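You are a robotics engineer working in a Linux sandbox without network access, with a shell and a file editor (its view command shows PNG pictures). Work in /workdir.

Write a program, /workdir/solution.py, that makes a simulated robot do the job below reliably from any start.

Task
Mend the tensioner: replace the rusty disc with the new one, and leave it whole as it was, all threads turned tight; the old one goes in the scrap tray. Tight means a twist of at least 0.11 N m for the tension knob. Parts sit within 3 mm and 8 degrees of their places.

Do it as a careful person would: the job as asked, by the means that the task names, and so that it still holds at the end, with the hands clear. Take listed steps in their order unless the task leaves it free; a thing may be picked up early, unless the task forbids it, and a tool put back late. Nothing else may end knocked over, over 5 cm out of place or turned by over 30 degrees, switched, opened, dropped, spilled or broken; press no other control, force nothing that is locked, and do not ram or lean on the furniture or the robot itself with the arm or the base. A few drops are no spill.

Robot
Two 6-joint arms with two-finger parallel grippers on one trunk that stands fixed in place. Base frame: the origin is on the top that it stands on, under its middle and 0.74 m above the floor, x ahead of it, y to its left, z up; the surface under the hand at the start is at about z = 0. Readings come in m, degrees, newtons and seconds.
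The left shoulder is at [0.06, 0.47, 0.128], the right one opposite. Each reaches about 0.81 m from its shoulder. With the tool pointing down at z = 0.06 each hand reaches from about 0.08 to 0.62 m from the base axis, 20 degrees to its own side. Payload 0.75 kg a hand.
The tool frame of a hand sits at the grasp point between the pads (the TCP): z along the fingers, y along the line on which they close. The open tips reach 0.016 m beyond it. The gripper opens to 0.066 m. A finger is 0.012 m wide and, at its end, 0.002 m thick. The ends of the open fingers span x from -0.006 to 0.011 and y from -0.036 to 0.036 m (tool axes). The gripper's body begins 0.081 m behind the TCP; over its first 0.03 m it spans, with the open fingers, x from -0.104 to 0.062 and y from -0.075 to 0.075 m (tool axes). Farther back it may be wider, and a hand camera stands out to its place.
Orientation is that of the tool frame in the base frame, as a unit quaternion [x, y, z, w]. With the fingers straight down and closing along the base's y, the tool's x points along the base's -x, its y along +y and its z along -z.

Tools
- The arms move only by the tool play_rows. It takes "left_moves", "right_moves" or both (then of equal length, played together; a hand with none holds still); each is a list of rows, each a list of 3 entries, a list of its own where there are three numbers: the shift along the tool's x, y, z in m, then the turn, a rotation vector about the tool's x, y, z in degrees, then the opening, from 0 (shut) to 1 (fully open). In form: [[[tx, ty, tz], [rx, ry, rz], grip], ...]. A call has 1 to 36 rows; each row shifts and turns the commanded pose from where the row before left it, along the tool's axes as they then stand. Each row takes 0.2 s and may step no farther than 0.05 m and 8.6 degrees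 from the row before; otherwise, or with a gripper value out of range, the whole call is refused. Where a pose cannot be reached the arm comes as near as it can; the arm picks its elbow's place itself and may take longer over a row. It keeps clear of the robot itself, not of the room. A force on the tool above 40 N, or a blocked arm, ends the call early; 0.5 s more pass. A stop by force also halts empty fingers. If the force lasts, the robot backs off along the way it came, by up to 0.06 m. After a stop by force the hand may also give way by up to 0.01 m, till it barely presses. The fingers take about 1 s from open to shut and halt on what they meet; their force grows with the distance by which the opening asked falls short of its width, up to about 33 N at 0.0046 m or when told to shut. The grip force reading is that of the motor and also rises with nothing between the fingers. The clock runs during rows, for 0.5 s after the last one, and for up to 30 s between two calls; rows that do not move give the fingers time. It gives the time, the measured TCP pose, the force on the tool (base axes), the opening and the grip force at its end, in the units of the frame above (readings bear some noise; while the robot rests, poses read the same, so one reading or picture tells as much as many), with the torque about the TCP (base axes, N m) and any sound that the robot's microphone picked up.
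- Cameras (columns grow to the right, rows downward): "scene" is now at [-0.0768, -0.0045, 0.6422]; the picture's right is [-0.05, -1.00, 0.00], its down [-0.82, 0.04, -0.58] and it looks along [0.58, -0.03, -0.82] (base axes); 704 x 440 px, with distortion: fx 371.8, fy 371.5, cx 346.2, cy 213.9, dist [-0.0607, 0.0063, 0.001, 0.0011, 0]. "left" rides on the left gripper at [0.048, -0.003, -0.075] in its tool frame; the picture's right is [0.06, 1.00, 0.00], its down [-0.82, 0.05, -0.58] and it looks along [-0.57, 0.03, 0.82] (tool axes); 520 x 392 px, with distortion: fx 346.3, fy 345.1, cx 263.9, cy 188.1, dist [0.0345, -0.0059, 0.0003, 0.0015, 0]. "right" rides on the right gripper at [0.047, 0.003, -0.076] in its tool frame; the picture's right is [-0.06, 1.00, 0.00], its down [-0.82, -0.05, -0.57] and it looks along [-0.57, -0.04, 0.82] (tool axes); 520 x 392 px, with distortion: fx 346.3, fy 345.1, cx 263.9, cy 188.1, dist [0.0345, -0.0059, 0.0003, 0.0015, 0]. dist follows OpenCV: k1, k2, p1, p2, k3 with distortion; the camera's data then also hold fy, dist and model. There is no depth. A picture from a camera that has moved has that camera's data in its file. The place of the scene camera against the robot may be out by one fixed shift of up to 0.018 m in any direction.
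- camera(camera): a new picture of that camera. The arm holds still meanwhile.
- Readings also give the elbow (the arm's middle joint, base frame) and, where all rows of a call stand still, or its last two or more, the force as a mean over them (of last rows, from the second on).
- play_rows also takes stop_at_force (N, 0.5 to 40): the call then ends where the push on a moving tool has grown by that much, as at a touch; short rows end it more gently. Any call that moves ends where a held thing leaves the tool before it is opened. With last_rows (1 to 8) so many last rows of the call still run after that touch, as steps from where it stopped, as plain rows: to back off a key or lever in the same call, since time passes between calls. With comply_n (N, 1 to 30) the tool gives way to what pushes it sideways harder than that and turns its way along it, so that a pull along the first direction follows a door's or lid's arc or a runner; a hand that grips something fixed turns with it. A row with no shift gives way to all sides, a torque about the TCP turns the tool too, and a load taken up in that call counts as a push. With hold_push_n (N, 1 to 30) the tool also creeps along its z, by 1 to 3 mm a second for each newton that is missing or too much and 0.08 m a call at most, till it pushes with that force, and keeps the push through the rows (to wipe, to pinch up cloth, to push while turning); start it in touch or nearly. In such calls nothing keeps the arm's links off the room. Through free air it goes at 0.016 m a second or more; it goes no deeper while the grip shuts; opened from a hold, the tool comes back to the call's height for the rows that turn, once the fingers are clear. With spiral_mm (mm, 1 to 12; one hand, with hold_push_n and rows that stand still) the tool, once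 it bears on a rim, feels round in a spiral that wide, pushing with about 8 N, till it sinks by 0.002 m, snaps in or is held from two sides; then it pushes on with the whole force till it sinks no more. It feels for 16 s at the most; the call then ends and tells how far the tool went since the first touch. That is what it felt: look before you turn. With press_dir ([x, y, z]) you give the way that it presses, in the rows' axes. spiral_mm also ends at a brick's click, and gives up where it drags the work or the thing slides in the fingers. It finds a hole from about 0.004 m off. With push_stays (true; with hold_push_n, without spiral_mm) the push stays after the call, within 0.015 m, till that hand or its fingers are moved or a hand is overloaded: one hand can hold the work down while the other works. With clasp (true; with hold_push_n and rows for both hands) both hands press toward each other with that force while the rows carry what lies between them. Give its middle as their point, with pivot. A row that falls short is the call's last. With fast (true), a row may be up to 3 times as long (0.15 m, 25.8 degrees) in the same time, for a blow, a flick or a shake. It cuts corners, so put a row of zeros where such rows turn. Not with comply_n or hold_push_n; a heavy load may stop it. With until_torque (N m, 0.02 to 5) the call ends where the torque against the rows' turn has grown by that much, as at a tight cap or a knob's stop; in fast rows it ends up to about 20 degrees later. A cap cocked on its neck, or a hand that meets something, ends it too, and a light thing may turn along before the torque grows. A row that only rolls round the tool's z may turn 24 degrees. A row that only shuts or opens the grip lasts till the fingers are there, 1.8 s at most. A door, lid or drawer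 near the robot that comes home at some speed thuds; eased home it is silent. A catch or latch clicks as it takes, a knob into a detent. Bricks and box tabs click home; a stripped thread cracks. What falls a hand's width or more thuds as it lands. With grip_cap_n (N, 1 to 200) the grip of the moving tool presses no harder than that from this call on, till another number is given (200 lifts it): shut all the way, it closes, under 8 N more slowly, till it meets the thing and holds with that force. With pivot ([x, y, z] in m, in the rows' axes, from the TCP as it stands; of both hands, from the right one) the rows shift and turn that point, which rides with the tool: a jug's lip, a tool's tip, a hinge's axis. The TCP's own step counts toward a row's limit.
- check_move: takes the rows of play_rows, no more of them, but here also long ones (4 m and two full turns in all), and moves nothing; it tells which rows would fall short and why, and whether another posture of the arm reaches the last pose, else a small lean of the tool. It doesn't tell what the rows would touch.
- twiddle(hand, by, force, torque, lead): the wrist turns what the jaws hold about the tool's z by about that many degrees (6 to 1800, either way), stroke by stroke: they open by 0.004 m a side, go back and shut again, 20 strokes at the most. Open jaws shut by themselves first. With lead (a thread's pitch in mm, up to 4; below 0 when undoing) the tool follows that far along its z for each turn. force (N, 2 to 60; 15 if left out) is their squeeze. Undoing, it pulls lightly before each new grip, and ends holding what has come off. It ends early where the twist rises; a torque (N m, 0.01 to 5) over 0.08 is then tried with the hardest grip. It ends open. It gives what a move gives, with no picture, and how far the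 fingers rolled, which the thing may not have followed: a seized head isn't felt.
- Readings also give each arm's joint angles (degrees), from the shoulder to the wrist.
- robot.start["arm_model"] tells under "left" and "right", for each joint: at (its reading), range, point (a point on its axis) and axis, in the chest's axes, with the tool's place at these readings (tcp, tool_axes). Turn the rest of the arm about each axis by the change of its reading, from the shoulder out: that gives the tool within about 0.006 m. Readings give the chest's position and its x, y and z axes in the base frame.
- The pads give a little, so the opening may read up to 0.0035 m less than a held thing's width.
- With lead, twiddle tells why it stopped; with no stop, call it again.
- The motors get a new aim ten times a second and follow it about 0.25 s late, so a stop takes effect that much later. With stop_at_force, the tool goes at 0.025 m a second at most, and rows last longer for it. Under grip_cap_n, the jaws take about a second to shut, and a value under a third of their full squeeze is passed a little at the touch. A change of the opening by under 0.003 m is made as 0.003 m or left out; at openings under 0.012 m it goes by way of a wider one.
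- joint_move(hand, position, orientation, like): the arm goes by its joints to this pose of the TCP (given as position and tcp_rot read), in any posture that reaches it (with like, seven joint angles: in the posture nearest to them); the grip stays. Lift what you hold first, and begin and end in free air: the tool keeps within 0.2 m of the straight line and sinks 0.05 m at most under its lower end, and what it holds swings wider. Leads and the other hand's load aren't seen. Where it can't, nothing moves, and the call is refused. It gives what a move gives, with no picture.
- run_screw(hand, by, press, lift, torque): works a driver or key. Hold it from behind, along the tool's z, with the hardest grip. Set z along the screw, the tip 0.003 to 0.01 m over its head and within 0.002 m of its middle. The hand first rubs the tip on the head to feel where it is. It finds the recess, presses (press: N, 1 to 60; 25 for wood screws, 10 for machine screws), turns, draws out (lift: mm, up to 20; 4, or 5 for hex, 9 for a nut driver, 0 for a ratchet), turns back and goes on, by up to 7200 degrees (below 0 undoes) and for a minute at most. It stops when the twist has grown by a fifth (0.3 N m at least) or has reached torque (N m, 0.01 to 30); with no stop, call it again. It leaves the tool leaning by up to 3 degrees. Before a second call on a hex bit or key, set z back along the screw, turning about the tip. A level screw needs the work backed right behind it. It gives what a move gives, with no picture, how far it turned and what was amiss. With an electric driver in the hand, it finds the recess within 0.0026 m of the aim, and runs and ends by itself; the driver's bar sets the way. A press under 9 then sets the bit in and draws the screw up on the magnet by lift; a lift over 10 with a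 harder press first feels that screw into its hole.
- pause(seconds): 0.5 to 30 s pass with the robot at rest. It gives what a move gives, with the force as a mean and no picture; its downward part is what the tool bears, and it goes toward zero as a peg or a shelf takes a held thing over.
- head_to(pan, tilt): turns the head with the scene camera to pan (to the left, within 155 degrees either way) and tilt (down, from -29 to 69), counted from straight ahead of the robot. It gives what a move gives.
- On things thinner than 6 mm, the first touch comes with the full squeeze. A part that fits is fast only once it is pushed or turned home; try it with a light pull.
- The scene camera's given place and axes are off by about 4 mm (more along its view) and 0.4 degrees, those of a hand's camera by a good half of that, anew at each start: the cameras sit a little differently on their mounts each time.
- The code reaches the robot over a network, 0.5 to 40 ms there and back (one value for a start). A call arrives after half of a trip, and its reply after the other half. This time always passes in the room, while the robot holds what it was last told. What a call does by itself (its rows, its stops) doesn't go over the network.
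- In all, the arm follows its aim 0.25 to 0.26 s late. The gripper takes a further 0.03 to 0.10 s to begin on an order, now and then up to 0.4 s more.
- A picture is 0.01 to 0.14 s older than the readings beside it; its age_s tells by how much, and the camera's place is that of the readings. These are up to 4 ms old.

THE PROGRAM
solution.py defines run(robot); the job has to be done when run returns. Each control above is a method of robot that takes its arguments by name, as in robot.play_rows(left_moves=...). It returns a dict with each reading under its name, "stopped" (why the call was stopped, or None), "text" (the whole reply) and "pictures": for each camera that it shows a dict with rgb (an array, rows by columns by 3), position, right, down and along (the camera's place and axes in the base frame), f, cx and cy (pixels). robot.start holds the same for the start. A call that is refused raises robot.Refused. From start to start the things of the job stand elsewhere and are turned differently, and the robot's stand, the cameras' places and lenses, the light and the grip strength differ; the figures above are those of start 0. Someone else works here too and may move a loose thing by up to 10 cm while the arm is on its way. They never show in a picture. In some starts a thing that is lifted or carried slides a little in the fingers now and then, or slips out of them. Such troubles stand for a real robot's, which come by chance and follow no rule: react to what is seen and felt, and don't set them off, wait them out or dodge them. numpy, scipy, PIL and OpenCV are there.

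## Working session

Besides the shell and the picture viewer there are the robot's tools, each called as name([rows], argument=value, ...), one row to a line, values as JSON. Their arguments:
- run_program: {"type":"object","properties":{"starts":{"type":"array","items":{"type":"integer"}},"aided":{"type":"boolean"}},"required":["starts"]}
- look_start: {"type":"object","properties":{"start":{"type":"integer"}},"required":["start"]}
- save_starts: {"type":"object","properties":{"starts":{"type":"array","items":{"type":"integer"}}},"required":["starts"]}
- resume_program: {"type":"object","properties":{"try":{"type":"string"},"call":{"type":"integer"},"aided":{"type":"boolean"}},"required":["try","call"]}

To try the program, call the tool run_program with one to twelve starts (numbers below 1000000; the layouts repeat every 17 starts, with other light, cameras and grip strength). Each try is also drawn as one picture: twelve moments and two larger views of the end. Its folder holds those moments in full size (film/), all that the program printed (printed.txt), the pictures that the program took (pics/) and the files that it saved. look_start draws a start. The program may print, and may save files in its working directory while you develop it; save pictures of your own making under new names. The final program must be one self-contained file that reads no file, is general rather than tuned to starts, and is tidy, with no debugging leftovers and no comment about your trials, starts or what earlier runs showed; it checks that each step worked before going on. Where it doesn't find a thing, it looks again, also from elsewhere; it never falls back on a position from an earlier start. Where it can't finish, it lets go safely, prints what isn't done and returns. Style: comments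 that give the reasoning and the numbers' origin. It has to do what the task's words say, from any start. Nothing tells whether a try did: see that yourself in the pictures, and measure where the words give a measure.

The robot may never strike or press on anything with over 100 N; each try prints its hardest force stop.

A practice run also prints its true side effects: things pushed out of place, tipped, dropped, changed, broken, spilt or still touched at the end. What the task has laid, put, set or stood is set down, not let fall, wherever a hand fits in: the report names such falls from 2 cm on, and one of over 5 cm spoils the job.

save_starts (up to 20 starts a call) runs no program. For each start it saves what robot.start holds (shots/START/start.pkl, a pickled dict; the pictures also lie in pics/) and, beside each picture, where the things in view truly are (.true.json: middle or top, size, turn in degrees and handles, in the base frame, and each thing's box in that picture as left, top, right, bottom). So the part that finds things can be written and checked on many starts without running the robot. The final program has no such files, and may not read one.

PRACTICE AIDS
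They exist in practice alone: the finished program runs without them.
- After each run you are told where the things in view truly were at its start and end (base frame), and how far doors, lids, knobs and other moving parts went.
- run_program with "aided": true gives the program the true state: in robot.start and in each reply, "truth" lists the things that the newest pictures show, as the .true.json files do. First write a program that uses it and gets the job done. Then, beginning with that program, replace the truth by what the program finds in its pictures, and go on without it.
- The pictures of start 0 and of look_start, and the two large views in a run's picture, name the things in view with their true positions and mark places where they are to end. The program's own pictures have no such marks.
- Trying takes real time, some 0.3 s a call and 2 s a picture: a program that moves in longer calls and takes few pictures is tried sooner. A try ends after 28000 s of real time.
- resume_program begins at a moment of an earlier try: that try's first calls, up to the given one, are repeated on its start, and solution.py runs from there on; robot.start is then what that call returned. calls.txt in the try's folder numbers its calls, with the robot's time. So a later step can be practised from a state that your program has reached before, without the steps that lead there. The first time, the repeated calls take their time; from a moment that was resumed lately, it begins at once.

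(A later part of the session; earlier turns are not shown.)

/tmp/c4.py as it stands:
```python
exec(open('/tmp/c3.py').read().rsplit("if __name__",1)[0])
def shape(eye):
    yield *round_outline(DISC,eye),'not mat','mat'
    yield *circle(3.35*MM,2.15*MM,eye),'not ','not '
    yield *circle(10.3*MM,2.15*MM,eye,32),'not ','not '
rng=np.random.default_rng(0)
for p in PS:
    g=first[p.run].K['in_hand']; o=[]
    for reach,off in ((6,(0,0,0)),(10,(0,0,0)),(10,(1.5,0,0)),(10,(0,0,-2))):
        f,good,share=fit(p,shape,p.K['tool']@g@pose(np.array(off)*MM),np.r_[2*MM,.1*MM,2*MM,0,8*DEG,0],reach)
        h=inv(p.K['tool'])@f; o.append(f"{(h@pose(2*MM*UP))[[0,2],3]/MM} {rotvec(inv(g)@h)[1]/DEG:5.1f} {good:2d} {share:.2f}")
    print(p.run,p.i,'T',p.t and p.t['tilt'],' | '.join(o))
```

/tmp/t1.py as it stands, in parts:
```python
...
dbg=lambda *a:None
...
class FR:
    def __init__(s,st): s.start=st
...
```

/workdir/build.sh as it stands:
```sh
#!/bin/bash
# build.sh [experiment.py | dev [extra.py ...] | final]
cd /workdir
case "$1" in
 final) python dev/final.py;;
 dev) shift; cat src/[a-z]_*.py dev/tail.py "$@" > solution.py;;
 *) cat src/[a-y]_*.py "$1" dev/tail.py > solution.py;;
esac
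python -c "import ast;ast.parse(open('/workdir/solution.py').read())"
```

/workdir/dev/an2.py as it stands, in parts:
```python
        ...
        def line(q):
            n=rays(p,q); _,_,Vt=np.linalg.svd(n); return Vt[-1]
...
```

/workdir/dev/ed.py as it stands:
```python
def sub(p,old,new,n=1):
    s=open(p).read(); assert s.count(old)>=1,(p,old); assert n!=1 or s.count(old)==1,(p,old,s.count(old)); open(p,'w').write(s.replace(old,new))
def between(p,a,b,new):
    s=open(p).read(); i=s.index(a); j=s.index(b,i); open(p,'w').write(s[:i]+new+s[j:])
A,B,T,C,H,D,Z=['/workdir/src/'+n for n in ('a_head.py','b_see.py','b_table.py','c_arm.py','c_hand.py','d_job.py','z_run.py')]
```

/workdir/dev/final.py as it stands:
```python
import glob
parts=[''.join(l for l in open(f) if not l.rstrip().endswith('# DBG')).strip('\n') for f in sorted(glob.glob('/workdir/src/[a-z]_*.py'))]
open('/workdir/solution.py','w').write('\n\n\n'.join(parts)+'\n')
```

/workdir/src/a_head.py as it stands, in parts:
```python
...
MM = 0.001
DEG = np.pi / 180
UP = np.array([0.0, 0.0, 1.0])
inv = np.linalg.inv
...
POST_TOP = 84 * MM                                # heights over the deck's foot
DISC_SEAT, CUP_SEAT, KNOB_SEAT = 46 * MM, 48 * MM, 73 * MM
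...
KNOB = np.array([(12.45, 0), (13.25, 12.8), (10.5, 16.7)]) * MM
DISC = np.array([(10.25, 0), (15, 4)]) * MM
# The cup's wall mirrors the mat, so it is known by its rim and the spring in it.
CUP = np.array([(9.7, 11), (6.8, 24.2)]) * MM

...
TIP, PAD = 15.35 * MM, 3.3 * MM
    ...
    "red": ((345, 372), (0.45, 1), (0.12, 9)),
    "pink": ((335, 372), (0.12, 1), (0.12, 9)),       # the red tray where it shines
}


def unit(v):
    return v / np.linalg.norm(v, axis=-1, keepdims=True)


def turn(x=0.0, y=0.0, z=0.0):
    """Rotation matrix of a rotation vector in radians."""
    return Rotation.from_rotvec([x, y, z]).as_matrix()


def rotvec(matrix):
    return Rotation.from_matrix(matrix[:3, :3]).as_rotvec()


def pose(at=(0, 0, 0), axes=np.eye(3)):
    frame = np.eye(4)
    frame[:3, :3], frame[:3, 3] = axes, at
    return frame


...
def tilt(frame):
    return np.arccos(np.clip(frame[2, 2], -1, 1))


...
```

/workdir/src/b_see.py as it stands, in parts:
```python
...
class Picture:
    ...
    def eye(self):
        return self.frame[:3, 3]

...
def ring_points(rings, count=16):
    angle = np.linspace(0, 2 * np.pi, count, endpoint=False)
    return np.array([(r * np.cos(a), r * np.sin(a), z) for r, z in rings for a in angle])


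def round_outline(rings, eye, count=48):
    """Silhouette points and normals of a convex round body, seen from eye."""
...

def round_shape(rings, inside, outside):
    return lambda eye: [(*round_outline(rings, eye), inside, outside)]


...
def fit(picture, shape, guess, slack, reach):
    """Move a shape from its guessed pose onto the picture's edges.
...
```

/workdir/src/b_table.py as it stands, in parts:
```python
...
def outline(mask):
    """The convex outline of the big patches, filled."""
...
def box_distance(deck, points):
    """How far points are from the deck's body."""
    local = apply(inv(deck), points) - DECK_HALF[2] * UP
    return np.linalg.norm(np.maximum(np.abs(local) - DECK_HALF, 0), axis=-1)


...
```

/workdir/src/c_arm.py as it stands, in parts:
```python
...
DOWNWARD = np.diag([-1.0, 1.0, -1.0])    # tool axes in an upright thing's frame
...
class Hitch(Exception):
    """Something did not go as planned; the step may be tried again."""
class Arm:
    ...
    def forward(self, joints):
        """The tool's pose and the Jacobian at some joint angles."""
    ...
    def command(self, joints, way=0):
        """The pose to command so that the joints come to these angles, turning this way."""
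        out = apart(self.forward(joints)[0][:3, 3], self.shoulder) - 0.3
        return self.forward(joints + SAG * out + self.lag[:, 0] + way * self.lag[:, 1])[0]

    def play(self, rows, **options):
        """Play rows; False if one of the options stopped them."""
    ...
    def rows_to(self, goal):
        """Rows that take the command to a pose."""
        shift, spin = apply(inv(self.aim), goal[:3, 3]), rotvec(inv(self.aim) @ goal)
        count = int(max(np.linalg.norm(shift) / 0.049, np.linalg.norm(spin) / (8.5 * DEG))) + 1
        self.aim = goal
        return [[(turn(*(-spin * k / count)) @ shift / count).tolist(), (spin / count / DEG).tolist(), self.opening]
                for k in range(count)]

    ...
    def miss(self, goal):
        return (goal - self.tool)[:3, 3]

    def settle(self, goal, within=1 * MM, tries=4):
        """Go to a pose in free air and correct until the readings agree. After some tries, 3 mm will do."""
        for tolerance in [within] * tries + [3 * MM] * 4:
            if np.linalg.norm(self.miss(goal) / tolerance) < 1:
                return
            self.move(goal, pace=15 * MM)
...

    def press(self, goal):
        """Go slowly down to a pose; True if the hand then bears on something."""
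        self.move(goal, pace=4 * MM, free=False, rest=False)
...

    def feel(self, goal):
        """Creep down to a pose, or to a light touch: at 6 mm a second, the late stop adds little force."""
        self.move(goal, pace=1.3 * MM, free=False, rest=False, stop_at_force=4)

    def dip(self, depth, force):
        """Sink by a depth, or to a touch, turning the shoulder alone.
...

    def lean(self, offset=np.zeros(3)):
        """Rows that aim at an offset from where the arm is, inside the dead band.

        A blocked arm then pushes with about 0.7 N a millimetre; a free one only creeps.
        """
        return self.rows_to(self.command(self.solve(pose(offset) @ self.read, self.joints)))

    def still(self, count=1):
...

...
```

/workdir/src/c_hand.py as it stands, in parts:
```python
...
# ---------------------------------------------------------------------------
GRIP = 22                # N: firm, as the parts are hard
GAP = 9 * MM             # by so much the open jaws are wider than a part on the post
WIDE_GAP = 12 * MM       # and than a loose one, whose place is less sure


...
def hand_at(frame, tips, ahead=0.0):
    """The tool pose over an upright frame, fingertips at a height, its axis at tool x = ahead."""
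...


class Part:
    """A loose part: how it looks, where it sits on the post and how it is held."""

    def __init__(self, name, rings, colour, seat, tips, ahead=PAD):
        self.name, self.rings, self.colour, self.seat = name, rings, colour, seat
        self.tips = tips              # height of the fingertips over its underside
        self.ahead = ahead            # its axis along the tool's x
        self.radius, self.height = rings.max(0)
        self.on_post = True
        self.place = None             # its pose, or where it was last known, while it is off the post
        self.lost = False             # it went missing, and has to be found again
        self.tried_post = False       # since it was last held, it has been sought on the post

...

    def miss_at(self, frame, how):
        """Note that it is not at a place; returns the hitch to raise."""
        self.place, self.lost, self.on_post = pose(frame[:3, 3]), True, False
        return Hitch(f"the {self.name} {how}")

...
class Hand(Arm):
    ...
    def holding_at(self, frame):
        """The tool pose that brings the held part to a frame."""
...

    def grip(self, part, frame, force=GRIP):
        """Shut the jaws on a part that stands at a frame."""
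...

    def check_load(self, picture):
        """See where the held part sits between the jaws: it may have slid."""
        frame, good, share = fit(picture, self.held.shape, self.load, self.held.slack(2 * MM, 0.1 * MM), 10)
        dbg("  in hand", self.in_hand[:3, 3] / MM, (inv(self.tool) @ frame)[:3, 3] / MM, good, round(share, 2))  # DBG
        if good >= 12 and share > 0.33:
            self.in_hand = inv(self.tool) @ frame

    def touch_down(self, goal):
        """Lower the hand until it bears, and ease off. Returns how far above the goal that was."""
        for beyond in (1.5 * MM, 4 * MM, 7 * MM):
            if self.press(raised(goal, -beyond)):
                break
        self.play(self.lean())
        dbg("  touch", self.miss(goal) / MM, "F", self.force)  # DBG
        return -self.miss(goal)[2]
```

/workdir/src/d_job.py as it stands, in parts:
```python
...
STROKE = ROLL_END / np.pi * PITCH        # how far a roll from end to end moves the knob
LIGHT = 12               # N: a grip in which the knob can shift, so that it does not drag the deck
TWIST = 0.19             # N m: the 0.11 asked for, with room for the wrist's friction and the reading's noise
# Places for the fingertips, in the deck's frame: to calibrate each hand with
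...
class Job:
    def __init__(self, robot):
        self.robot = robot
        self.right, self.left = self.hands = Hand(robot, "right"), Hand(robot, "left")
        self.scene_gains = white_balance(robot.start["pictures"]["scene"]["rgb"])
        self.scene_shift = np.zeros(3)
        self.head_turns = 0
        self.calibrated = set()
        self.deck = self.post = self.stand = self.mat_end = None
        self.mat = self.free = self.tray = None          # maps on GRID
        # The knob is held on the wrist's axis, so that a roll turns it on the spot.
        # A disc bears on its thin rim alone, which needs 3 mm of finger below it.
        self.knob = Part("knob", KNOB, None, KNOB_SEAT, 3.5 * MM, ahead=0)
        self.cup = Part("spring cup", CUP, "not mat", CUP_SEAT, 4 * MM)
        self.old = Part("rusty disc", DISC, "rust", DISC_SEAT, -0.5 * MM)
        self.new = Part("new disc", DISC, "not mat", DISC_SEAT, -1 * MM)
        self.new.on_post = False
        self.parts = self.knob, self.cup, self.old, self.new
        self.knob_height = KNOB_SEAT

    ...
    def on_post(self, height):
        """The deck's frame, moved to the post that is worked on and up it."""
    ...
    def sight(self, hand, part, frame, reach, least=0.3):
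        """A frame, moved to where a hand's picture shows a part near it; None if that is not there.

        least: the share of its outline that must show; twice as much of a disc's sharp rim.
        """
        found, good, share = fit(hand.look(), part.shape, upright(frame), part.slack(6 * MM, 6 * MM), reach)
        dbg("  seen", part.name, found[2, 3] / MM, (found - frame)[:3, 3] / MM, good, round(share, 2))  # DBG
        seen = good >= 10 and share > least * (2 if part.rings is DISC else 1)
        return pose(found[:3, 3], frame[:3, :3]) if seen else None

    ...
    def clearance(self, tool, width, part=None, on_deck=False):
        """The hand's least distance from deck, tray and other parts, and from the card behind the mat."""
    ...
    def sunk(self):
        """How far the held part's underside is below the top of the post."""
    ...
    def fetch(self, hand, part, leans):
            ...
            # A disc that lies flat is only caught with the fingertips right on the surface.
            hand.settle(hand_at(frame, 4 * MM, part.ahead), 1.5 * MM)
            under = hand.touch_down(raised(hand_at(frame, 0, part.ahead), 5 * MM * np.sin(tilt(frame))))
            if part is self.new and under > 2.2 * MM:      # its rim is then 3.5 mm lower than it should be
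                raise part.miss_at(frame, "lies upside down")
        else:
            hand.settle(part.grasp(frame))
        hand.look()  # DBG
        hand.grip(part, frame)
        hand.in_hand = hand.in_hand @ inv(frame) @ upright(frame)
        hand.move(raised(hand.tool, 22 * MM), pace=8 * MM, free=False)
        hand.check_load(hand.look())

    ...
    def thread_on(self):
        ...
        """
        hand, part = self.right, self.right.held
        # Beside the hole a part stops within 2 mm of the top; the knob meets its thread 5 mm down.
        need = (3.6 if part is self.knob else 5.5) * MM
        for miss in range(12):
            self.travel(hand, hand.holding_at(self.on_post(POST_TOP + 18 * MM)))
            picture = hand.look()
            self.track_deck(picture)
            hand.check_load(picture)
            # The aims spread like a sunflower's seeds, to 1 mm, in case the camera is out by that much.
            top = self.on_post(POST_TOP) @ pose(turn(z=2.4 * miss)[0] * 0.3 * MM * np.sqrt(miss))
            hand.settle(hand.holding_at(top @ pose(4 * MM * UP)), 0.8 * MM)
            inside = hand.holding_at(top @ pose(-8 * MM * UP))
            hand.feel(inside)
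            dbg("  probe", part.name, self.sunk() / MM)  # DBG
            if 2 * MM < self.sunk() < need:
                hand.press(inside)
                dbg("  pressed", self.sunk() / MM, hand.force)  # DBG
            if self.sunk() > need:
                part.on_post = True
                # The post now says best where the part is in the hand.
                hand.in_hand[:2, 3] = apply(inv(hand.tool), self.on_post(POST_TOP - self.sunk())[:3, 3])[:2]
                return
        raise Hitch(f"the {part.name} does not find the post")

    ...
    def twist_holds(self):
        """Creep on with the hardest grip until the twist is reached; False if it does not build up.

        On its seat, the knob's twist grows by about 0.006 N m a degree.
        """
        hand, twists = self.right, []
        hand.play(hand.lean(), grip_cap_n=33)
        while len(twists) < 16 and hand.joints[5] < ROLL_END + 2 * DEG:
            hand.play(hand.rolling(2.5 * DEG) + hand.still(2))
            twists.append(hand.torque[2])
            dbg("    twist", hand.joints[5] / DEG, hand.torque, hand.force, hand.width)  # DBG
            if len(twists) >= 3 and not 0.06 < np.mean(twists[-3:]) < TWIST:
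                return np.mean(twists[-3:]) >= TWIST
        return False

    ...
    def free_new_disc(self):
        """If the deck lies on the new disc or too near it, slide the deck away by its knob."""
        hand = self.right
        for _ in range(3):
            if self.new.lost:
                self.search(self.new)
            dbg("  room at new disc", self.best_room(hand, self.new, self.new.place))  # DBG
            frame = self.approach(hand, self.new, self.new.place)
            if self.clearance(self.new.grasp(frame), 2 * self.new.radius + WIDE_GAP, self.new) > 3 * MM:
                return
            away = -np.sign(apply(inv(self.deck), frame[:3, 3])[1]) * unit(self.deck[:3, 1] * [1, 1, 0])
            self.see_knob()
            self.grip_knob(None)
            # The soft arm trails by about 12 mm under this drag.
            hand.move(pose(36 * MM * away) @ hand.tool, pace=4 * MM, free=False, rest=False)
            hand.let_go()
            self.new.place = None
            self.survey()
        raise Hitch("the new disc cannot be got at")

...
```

```bash
cd /workdir
PYTHONPATH=dev python - <<'E'
from ed import *
sub(A,'''    "pink": ((335, 372), (0.12, 1), (0.12, 9)),       # the red tray where it shines
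''','''    "pink": ((335, 372), (0.12, 1), (0.12, 9)),       # the red tray where it shines
    "any": ((0, 360), (0, 1), (0, 9)),
''')
sub(A,'''DISC = np.array([(10.25, 0), (15, 4)]) * MM
''','''DISC = np.array([(10.25, 0), (15, 4)]) * MM
DISC_FLOOR = np.array([(3.35, 2.15), (10.3, 2.15)]) * MM     # its edges: at the hole and at the rim's foot
''')
sub(B,'''def round_shape(rings, inside, outside):
    return lambda eye: [(*round_outline(rings, eye), inside, outside)]
''','''def round_shape(rings, colour, circles=()):
    """A round body as a shape, with some circles that show inside its outline."""
    def shape(eye):
        yield *round_outline(rings, eye), colour, "mat" if colour == "not mat" else "not " + colour
        for circle in circles:
            points = ring_points([circle], 28)
            yield points, unit(np.cross(np.cross(UP, points), points - eye)), "any", "any"
    return shape
''')
between(H,"    def __init__(self, name, rings","    def miss_at",'''    def __init__(self, name, rings, colour, seat, tips, ahead=PAD, circles=()):
        self.name, self.rings, self.colour, self.seat = name, rings, colour, seat
        self.tips = tips              # height of the fingertips over its underside
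        self.ahead = ahead            # its axis along the tool's x
        self.circles = circles        # edges on its face that show from close up
        self.radius, self.height = rings.max(0)
        self.on_post = True
        self.place = None             # its pose, or where it was last known, while it is off the post
        self.lost = False             # it went missing, and has to be found again
        self.tried_post = False       # since it was last held, it has been sought on the post

    @property
    def shape(self):
        return round_shape(self.rings, self.colour)

    def grasp(self, frame):
        return hand_at(frame, self.tips, self.ahead)

    def slack(self, along_x, along_y, height):
        """For fit(). A disc's sharp rim also tells its height, by its size; the other outlines are too ragged."""
        return np.r_[along_x, along_y, 2 * MM if self.rings is DISC else height, 0, 0, 0]

''')
between(H,"    def check_load(self","    def touch_down",'''    def check_load(self, picture):
        """See where the held part sits between the jaws: it may have slid.

        A disc may also have tipped about the line between them; circles on its face tell that to a degree.
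        """
        part = self.held
        slack = part.slack(2 * MM, 0.1 * MM, 0.1 * MM)
        slack[4] = 8 * DEG if len(part.circles) else 0
        frame, good, share = fit(picture, round_shape(part.rings, part.colour, part.circles), self.load, slack, 8)
        dbg("  in hand", self.in_hand[:3, 3] / MM, (inv(self.tool) @ frame)[:3, 3] / MM, "tip", rotvec(DOWNWARD @ (inv(self.tool) @ frame)[:3, :3])[1] / DEG, good, round(share, 2))  # DBG
        if good >= 12 and share > 0.33:
            self.in_hand = inv(self.tool) @ frame

''')
between(C,"    def feel(self","    def lean(self",'''    def dip(self, depth):
        """Sink slowly by a depth, turning the shoulder alone; what blocks the hand gets 0.7 N a millimetre.

        The shoulder is about level with the hand, and friction holds the other
        joints still, so the hand strays less than on a straight line.
        """
        down = np.eye(6)[1] / -self.forward(self.joints)[1][2, 1]        # joint angles per metre
        rows = []
        for step in np.linspace(0, depth, 8)[1:]:
            rows += self.rows_to(self.command(self.joints + step * down, np.sign(down)))
        self.play(rows + self.still() + self.rows_to(self.command(self.joints + depth * down)))

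''')
sub(D,"part.slack(6 * MM, 6 * MM)","part.slack(6 * MM, 6 * MM, 0.4 * MM)")
sub(D,'''Part("new disc", DISC, "not mat", DISC_SEAT, -1 * MM)''','''Part("new disc", DISC, "not mat", DISC_SEAT, -1 * MM, circles=DISC_FLOOR)''')
between(D,"            hand.check_load(picture)\n            # The aims","            if 2 * MM < self.sunk()",'''            hand.check_load(picture)
            if tilt(hand.in_hand @ pose(axes=DOWNWARD)) > 12 * DEG:
                raise Hitch(f"the {part.name} has tipped in the jaws")
            # The aims spread like a sunflower's seeds, to 1 mm, in case the camera is out by that much.
            top = self.on_post(POST_TOP) @ pose(turn(z=2.4 * miss)[0] * 0.3 * MM * np.sqrt(miss))
            out = top[:3, 3] - hand.shoulder
            above = pose(4 * MM * unit(np.cross(out, np.cross(UP, out))))         # on the dip's arc
            hand.settle(hand.holding_at(above @ top), np.array([0.55, 0.55, 1.5]) * MM, 8)
            dbg("  aim", hand.miss(hand.holding_at(above @ top)) / MM)  # DBG
            hand.dip(5 * MM - self.sunk())
            dbg("  probe", part.name, miss, self.sunk() / MM, hand.miss(hand.holding_at(top)) / MM, hand.force)  # DBG
''')
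sub(D,"                hand.press(inside)\n","                hand.press(hand.holding_at(top @ pose(-8 * MM * UP)))\n")
sub(D,'''            if self.clearance(self.new.grasp(frame), 2 * self.new.radius + WIDE_GAP, self.new) > 3 * MM:
                return
''','''            uncovered = box_distance(self.deck, frame[:3, 3]) > self.new.radius
            if uncovered and self.clearance(self.new.grasp(frame), 2 * self.new.radius + WIDE_GAP, self.new) > 3 * MM:
                return
''')
sub(D,"        hand.grip(part, frame)\n        hand.in_hand","        hand.grip(part, frame, HARD if part is self.new else GRIP)     # hard, so that it does not tip on the post\n        hand.in_hand")
sub(D,"grip_cap_n=33","grip_cap_n=HARD")
sub(D,'''LIGHT = 12               # N: a grip in which the knob can shift, so that it does not drag the deck
''','')
sub(H,'''GRIP = 22                # N: firm, as the parts are hard
''','''GRIP = 22                # N: firm, as the parts are hard
HARD = 33                # N: all that the gripper has
LIGHT = 12               # N: a grip in which the knob can shift, so that it does not drag the deck
''')
E
grep -n "round_shape\|\.slack(" src/*.py; ./build.sh dev; python /tmp/t1.py | cut -c1-200 | head -3
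```

```text
src/b_see.py:179:def round_shape(rings, colour, circles=()):
src/c_hand.py:37:        return round_shape(self.rings, self.colour)
src/c_hand.py:112:        slack = part.slack(2 * MM, 0.1 * MM, 0.1 * MM)
src/c_hand.py:114:        frame, good, share = fit(picture, round_shape(part.rings, part.colour, part.circles), self.load, slack, 8)
src/d_job.py:171:        found, good, share = fit(hand.look(), part.shape, upright(frame), part.slack(6 * MM, 6 * MM, 0.4 * MM), reach)
0 deck [ 0.322 -0.048] tilt 0.0 new room 15 | kno 0 @[ 0.254 -0.1  ] r10 s93 m74 | spr 0 @[ 0.254 -0.15 ] r11 s117 m76 | rus 88 @[ 0.222 -0.05 ] r12 s19 m42 | tray room 16 t 0.7
1 deck [ 0.268 -0.095] tilt 0.0 new room 14 | kno -30 @[ 0.354 -0.11 ] r16 s100 m92 | spr 0 @[ 0.202 -0.14 ] r11 s63 m63 | rus 0 @[0.202 0.   ] r6 s15 m70 | tray room 15 t 0.6
2 deck [ 0.256 -0.081] tilt 0.0 new room 15 | kno -30 @[ 0.346 -0.1  ] r20 s97 m88 | spr -30 @[ 0.342 -0.16 ] r17 s146 m92 | rus -88 @[0.354 0.   ] r11 s10 m80 | tray room 16 t 0.6
```

```bash
cd /workdir && sed -i 's/for reach,off in .*/for reach,off in ((6,(0,0,0)),(8,(0,0,0)),(8,(1.5,0,0)),(8,(-1.5,0,0)),(8,(0,0,-2))):/' /tmp/c4.py && python /tmp/c4.py 2>&1 | cut -c1-220 | head -60
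```

```text
400 191 T 0 [ 3.91 13.26]  -0.7 71 0.79 | [ 3.91 13.26]  -0.7 71 0.79 | [ 3.89 13.31]  -0.8 72 0.80 | [ 3.95 13.18]  -0.5 71 0.79 | [ 3.83 13.44]  -1.0 72 0.80
400 193 T 1 [ 4.16 12.77]   0.1 61 0.68 | [ 4.16 12.77]   0.1 61 0.68 | [ 4.1  12.89]  -0.1 61 0.68 | [ 4.2  12.69]   0.3 61 0.68 | [ 4.02 13.06]  -0.4 61 0.68
400 198 T 1 [ 4.03 13.03]  -0.4 65 0.72 | [ 4.03 13.03]  -0.4 65 0.72 | [ 3.97 13.16]  -0.6 65 0.72 | [ 4.07 12.95]  -0.2 65 0.72 | [ 3.9  13.32]  -0.9 65 0.72
404 146 T 0 [ 2.79 12.67]  -0.1 67 0.73 | [ 2.79 12.67]  -0.1 67 0.73 | [ 2.71 12.84]  -0.4 68 0.74 | [ 2.87 12.53]   0.2 67 0.73 | [ 2.63 12.99]  -0.7 68 0.74
404 148 T 5 [ 2.72 12.73]  -0.0 61 0.66 | [ 2.72 12.72]  -0.0 61 0.66 | [ 2.67 12.81]  -0.2 61 0.66 | [ 2.8  12.57]   0.3 61 0.66 | [ 2.57 13.03]  -0.5 63 0.68
405 155 T 0 [ 3.45 12.64]  -0.2 80 0.88 | [ 3.45 12.64]  -0.2 80 0.88 | [ 3.43 12.69]  -0.4 79 0.87 | [ 3.48 12.57]  -0.0 80 0.88 | [ 3.38 12.79]  -0.6 79 0.87
405 157 T 1 [ 3.45 12.58]   0.0 62 0.68 | [ 3.45 12.59]   0.0 62 0.68 | [ 3.4  12.69]  -0.2 62 0.68 | [ 3.5  12.48]   0.3 62 0.68 | [ 3.34 12.84]  -0.4 62 0.68
407 154 T 0 [ 3.88 13.6 ]  -0.7 73 0.79 | [ 3.89 13.58]  -0.7 73 0.79 | [ 3.85 13.66]  -0.8 73 0.79 | [ 3.92 13.52]  -0.5 73 0.79 | [ 3.78 13.84]  -1.2 74 0.80
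407 156 T 2 [ 3.97 13.35]  -0.1 61 0.66 | [ 3.96 13.37]  -0.1 61 0.66 | [ 3.91 13.47]  -0.3 61 0.66 | [ 4.04 13.18]   0.3 60 0.66 | [ 3.86 13.59]  -0.5 61 0.66
408 137 T 0 [ 3.57 12.01]   0.0 71 0.79 | [ 3.57 12.01]   0.0 71 0.79 | [ 3.53 12.08]  -0.1 71 0.79 | [ 3.61 11.92]   0.2 71 0.79 | [ 3.48 12.2 ]  -0.4 72 0.79
408 139 T 0 [ 3.55 12.04]   0.3 66 0.73 | [ 3.55 12.04]   0.3 66 0.73 | [ 3.5  12.15]   0.1 67 0.74 | [ 3.6  11.95]   0.5 66 0.73 | [ 3.44 12.28]  -0.1 67 0.74
409 140 T 1 [ 3.87 11.96]  -0.3 70 0.77 | [ 3.87 11.96]  -0.3 70 0.77 | [ 3.83 12.03]  -0.4 70 0.77 | [ 3.89 11.9 ]  -0.2 70 0.77 | [ 3.79 12.15]  -0.6 70 0.77
409 142 T 1 [ 4.04 11.59]   0.5 60 0.66 | [ 4.04 11.59]   0.5 60 0.66 | [ 3.99 11.7 ]   0.3 60 0.66 | [ 4.08 11.52]   0.7 59 0.65 | [ 3.92 11.85]   0.1 60 0.66
409 149 T 1 [ 4.03 11.6 ]   0.8 66 0.73 | [ 4.03 11.59]   0.8 65 0.71 | [ 3.98 11.71]   0.6 66 0.73 | [ 4.08 11.48]   1.0 65 0.71 | [ 3.91 11.85]   0.3 65 0.71
410 143 T 0 [ 3.34 12.65]   0.7 64 0.71 | [ 3.35 12.63]   0.7 64 0.71 | [ 3.3  12.72]   0.6 65 0.71 | [ 3.41 12.52]   0.9 64 0.71 | [ 3.19 12.95]   0.2 66 0.73
410 145 T 1 [ 3.42 12.31]   1.4 57 0.63 | [ 3.41 12.33]   1.4 57 0.63 | [ 3.36 12.44]   1.2 57 0.63 | [ 3.49 12.18]   1.6 57 0.63 | [ 3.26 12.64]   0.8 58 0.64
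411 163 T 0 [ 3.84 12.4 ]  -0.4 77 0.85 | [ 3.84 12.4 ]  -0.4 77 0.85 | [ 3.8  12.48]  -0.6 77 0.85 | [ 3.87 12.33]  -0.3 77 0.85 | [ 3.74 12.61]  -0.8 78 0.85
411 165 T 1 [ 3.84 12.43]  -0.8 64 0.70 | [ 3.84 12.43]  -0.8 64 0.70 | [ 3.79 12.52]  -0.9 64 0.70 | [ 3.89 12.32]  -0.6 64 0.70 | [ 3.72 12.68]  -1.2 64 0.70
411 172 T 1 [ 3.86 12.39]  -0.7 66 0.73 | [ 3.86 12.38]  -0.7 66 0.73 | [ 3.82 12.48]  -0.9 65 0.71 | [ 3.91 12.29]  -0.5 66 0.73 | [ 3.75 12.63]  -1.1 65 0.71
413 144 T 0 [ 4.24 12.53]  -0.0 71 0.78 | [ 4.26 12.5 ]   0.0 71 0.78 | [ 4.22 12.57]  -0.1 71 0.78 | [ 4.27 12.47]   0.1 71 0.78 | [ 4.17 12.67]  -0.3 71 0.78
413 146 T 6 [ 4.38 12.25]   1.0 62 0.69 | [ 4.38 12.26]   1.0 62 0.69 | [ 4.34 12.34]   0.8 62 0.69 | [ 4.43 12.16]   1.2 62 0.69 | [ 4.28 12.48]   0.5 62 0.69
414 146 T 0 [ 2.74 12.54]  -0.6 65 0.71 | [ 2.74 12.55]  -0.6 65 0.71 | [ 2.73 12.57]  -0.7 65 0.71 | [ 2.77 12.47]  -0.4 65 0.71 | [ 2.67 12.69]  -0.9 65 0.71
414 148 T 1 [ 2.9  12.16]   0.6 65 0.71 | [ 2.89 12.16]   0.6 65 0.71 | [ 2.86 12.23]   0.5 65 0.71 | [ 2.93 12.07]   0.8 65 0.71 | [ 2.81 12.35]   0.3 65 0.71
415 157 T 0 [ 3.66 12.09]   0.8 79 0.90 | [ 3.66 12.09]   0.8 79 0.90 | [ 3.62 12.18]   0.6 78 0.89 | [ 3.7  12.02]   0.9 79 0.90 | [ 3.57 12.29]   0.4 78 0.89
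415 159 T 1 [ 3.6 12.2]   0.3 66 0.75 | [ 3.59 12.21]   0.2 66 0.75 | [ 3.55 12.3 ]   0.1 66 0.74 | [ 3.65 12.1 ]   0.5 66 0.75 | [ 3.48 12.44]  -0.2 66 0.74
415 166 T 1 [ 3.67 12.07]   0.8 69 0.78 | [ 3.67 12.07]   0.8 69 0.78 | [ 3.62 12.16]   0.6 69 0.78 | [ 3.71 11.98]   0.9 69 0.78 | [ 3.57 12.27]   0.4 69 0.78
415 173 T 1 [ 3.65 12.09]   0.9 64 0.73 | [ 3.65 12.08]   0.9 64 0.73 | [ 3.6  12.18]   0.8 64 0.73 | [ 3.71 11.96]   1.2 64 0.73 | [ 3.53 12.33]   0.5 64 0.72
415 180 T 2 [ 3.55 12.32]   0.6 67 0.76 | [ 3.55 12.32]   0.6 67 0.76 | [ 3.5  12.41]   0.4 67 0.75 | [ 3.6 12.2]   0.8 66 0.75 | [ 3.43 12.56]   0.2 67 0.75
416 166 T 0 [ 4.03 11.53]   1.2 69 0.77 | [ 4.04 11.52]   1.2 70 0.78 | [ 4.01 11.59]   1.1 68 0.76 | [ 4.08 11.43]   1.4 70 0.78 | [ 3.95 11.73]   0.8 68 0.76
416 168 T 4 [ 4.   11.57]   1.0 66 0.73 | [ 4.   11.57]   1.0 66 0.73 | [ 3.96 11.67]   0.8 66 0.73 | [ 4.04 11.48]   1.2 66 0.73 | [ 3.89 11.82]   0.6 66 0.73
600 151 T 1 [ 4.2  11.97]  -0.1 77 0.85 | [ 4.21 11.94]  -0.1 76 0.84 | [ 4.16 12.06]  -0.3 77 0.85 | [ 4.26 11.84]   0.1 76 0.84 | [ 4.1  12.16]  -0.4 77 0.85
600 153 T 6 [ 4.33 11.69]   0.3 65 0.72 | [ 4.34 11.68]   0.3 65 0.72 | [ 4.28 11.8 ]   0.1 65 0.72 | [ 4.39 11.58]   0.5 65 0.72 | [ 4.21 11.94]  -0.1 65 0.72
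600 160 T 6 [ 4.35 11.64]   0.0 64 0.71 | [ 4.35 11.64]   0.0 64 0.71 | [ 4.31 11.74]  -0.1 64 0.71 | [ 4.4  11.54]   0.2 64 0.71 | [ 4.19 11.97]  -0.5 65 0.71
601 145 T 0 [ 4.24 10.92]   1.1 63 0.71 | [ 4.24 10.92]   1.1 63 0.71 | [ 4.2  11.01]   1.0 63 0.71 | [ 4.29 10.83]   1.3 62 0.70 | [ 4.14 11.14]   0.7 63 0.71
601 147 T 0 [ 4.33 10.71]   0.7 65 0.73 | [ 4.37 10.62]   0.8 66 0.74 | [ 4.32 10.74]   0.6 66 0.74 | [ 4.42 10.52]   1.0 66 0.74 | [ 4.24 10.9 ]   0.3 66 0.74
601 154 T 5 [ 4.41 10.8 ]   4.6 68 0.76 | [ 4.41 10.8 ]   4.6 68 0.76 | [ 4.35 10.92]   4.4 68 0.76 | [ 4.47 10.68]   4.8 68 0.76 | [ 4.3  11.04]   4.2 69 0.78
601 159 T 12 [ 4.28 10.91]  10.7 62 0.72 | [ 4.28 10.92]  10.7 62 0.72 | [ 4.18 11.12]  10.5 63 0.73 | [ 5.65 11.17]  -0.4 29 0.32 | [ 5.17 12.16]  -1.9 30 0.33
601 165 T 12 [ 4.28 10.93]  10.8 63 0.73 | [ 4.28 10.92]  10.8 63 0.73 | [ 4.17 11.16]  10.5 64 0.74 | [ 5.57 11.26]  -0.7 31 0.34 | [ 4.09 11.35]  10.4 63 0.73
601 172 T 12 [ 4.29 10.92]  10.8 63 0.73 | [ 4.3  10.91]  10.8 63 0.73 | [ 4.19 11.12]  10.6 63 0.73 | [ 4.4  10.69]  11.0 61 0.71 | [ 4.11 11.3 ]  10.4 64 0.74
603 148 T 0 [ 2.85 11.85]   0.2 72 0.79 | [ 2.85 11.85]   0.3 72 0.79 | [ 2.81 11.92]   0.1 72 0.79 | [ 2.91 11.74]   0.5 70 0.77 | [ 2.75 12.06]  -0.2 72 0.79
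603 150 T 5 [ 2.88 11.73]   1.1 62 0.68 | [ 2.88 11.73]   1.1 62 0.68 | [ 2.82 11.84]   1.0 62 0.68 | [ 2.94 11.61]   1.3 62 0.68 | [ 2.77 11.94]   0.8 62 0.68
603 157 T 4 [ 2.82 11.82]   0.9 66 0.73 | [ 2.82 11.82]   0.9 66 0.73 | [ 2.77 11.92]   0.7 66 0.73 | [ 2.87 11.73]   1.1 66 0.73 | [ 2.71 12.04]   0.5 66 0.73
603 164 T 4 [ 2.85 11.75]   1.1 66 0.73 | [ 2.85 11.75]   1.0 66 0.73 | [ 2.8  11.85]   0.9 66 0.73 | [ 2.9  11.65]   1.2 66 0.73 | [ 2.73 11.99]   0.7 67 0.74
603 171 T 4 [ 2.86 11.75]   1.2 65 0.71 | [ 2.86 11.75]   1.2 65 0.71 | [ 2.81 11.85]   1.0 65 0.71 | [ 2.92 11.64]   1.4 65 0.71 | [ 2.75 11.97]   0.8 65 0.71
603 178 T 5 [ 2.9  11.68]   2.2 64 0.71 | [ 2.9  11.68]   2.2 64 0.71 | [ 2.85 11.79]   2.0 64 0.71 | [ 2.96 11.56]   2.4 64 0.71 | [ 2.79 11.9 ]   1.8 64 0.71
603 184 T 5 [ 2.81 11.9 ]   2.1 66 0.73 | [ 2.81 11.89]   2.2 66 0.73 | [ 2.75 12.01]   2.0 66 0.73 | [ 2.87 11.79]   2.3 66 0.73 | [ 2.69 12.14]   1.8 66 0.73
603 188 T 5 [ 2.79 11.91]   3.0 69 0.77 | [ 2.8  11.91]   3.0 69 0.77 | [ 2.75 12.  ]   2.8 69 0.77 | [ 2.85 11.8 ]   3.2 69 0.77 | [ 2.7  12.11]   2.7 69 0.77
603 194 T 5 [ 2.88 11.75]   3.3 68 0.76 | [ 2.88 11.75]   3.4 68 0.76 | [ 2.83 11.85]   3.2 68 0.76 | [ 2.93 11.66]   3.4 69 0.77 | [ 2.78 11.95]   3.1 68 0.76
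603 198 T 5 [ 2.78 11.95]   2.8 69 0.77 | [ 2.78 11.94]   2.8 69 0.77 | [ 2.73 12.05]   2.6 69 0.77 | [ 2.85 11.82]   3.0 69 0.77 | [ 2.68 12.16]   2.5 69 0.76
603 205 T 5 [ 2.85 11.82]   3.4 70 0.78 | [ 2.85 11.82]   3.4 70 0.78 | [ 2.8  11.93]   3.2 70 0.78 | [ 2.9  11.72]   3.5 70 0.78 | [ 2.74 12.04]   3.0 70 0.78
604 140 T 0 [ 3.67 11.89]  -0.7 69 0.77 | [ 3.64 11.96]  -0.8 70 0.77 | [ 3.62 12.  ]  -0.9 70 0.77 | [ 3.7  11.83]  -0.6 69 0.77 | [ 3.57 12.12]  -1.1 70 0.77
604 142 T 1 [ 3.84 11.51]   0.0 61 0.68 | [ 3.84 11.52]   0.0 61 0.68 | [ 3.8  11.59]  -0.1 61 0.68 | [ 3.88 11.43]   0.2 61 0.68 | [ 3.74 11.73]  -0.4 62 0.69
604 148 T 0 [ 3.86 11.47]   0.0 61 0.68 | [ 3.86 11.47]   0.0 61 0.68 | [ 3.81 11.56]  -0.1 61 0.68 | [ 3.9  11.38]   0.2 61 0.68 | [ 3.76 11.68]  -0.3 61 0.68
605 135 T 1 [ 3.79 12.37]  -0.4 73 0.80 | [ 3.79 12.37]  -0.4 73 0.80 | [ 3.76 12.44]  -0.5 73 0.80 | [ 3.83 12.3 ]  -0.2 73 0.80 | [ 3.72 12.54]  -0.7 73 0.80
605 137 T 0 [ 3.79 12.35]  -0.2 63 0.69 | [ 3.79 12.35]  -0.3 63 0.69 | [ 3.75 12.43]  -0.4 63 0.69 | [ 3.84 12.25]  -0.1 63 0.69 | [ 3.69 12.58]  -0.7 63 0.69
605 144 T 0 [ 3.87 12.19]   0.2 67 0.74 | [ 3.86 12.2 ]   0.1 67 0.74 | [ 3.82 12.28]  -0.0 67 0.74 | [ 3.91 12.1 ]   0.3 67 0.74 | [ 3.76 12.42]  -0.3 67 0.74
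606 147 T 1 [ 3.75 11.8 ]   0.5 80 0.89 | [ 3.75 11.8 ]   0.5 80 0.89 | [ 3.72 11.88]   0.3 80 0.89 | [ 3.78 11.74]   0.6 80 0.89 | [ 3.67 11.97]   0.2 80 0.89
606 149 T 1 [ 3.72 11.85]   0.6 68 0.76 | [ 3.72 11.85]   0.6 68 0.76 | [ 3.68 11.93]   0.4 68 0.76 | [ 3.76 11.77]   0.7 68 0.76 | [ 3.63 12.03]   0.3 68 0.76
606 156 T 4 [ 3.87 11.7 ]   3.9 67 0.74 | [ 3.87 11.7 ]   3.9 67 0.74 | [ 3.82 11.8 ]   3.8 67 0.74 | [ 3.93 11.57]   4.1 66 0.73 | [ 3.76 11.91]   3.6 67 0.74
606 161 T 4 [ 3.89 11.63]   4.2 68 0.76 | [ 3.89 11.63]   4.2 68 0.76 | [ 3.84 11.73]   4.1 68 0.76 | [ 3.95 11.52]   4.4 68 0.76 | [ 3.79 11.83]   3.9 68 0.76
```

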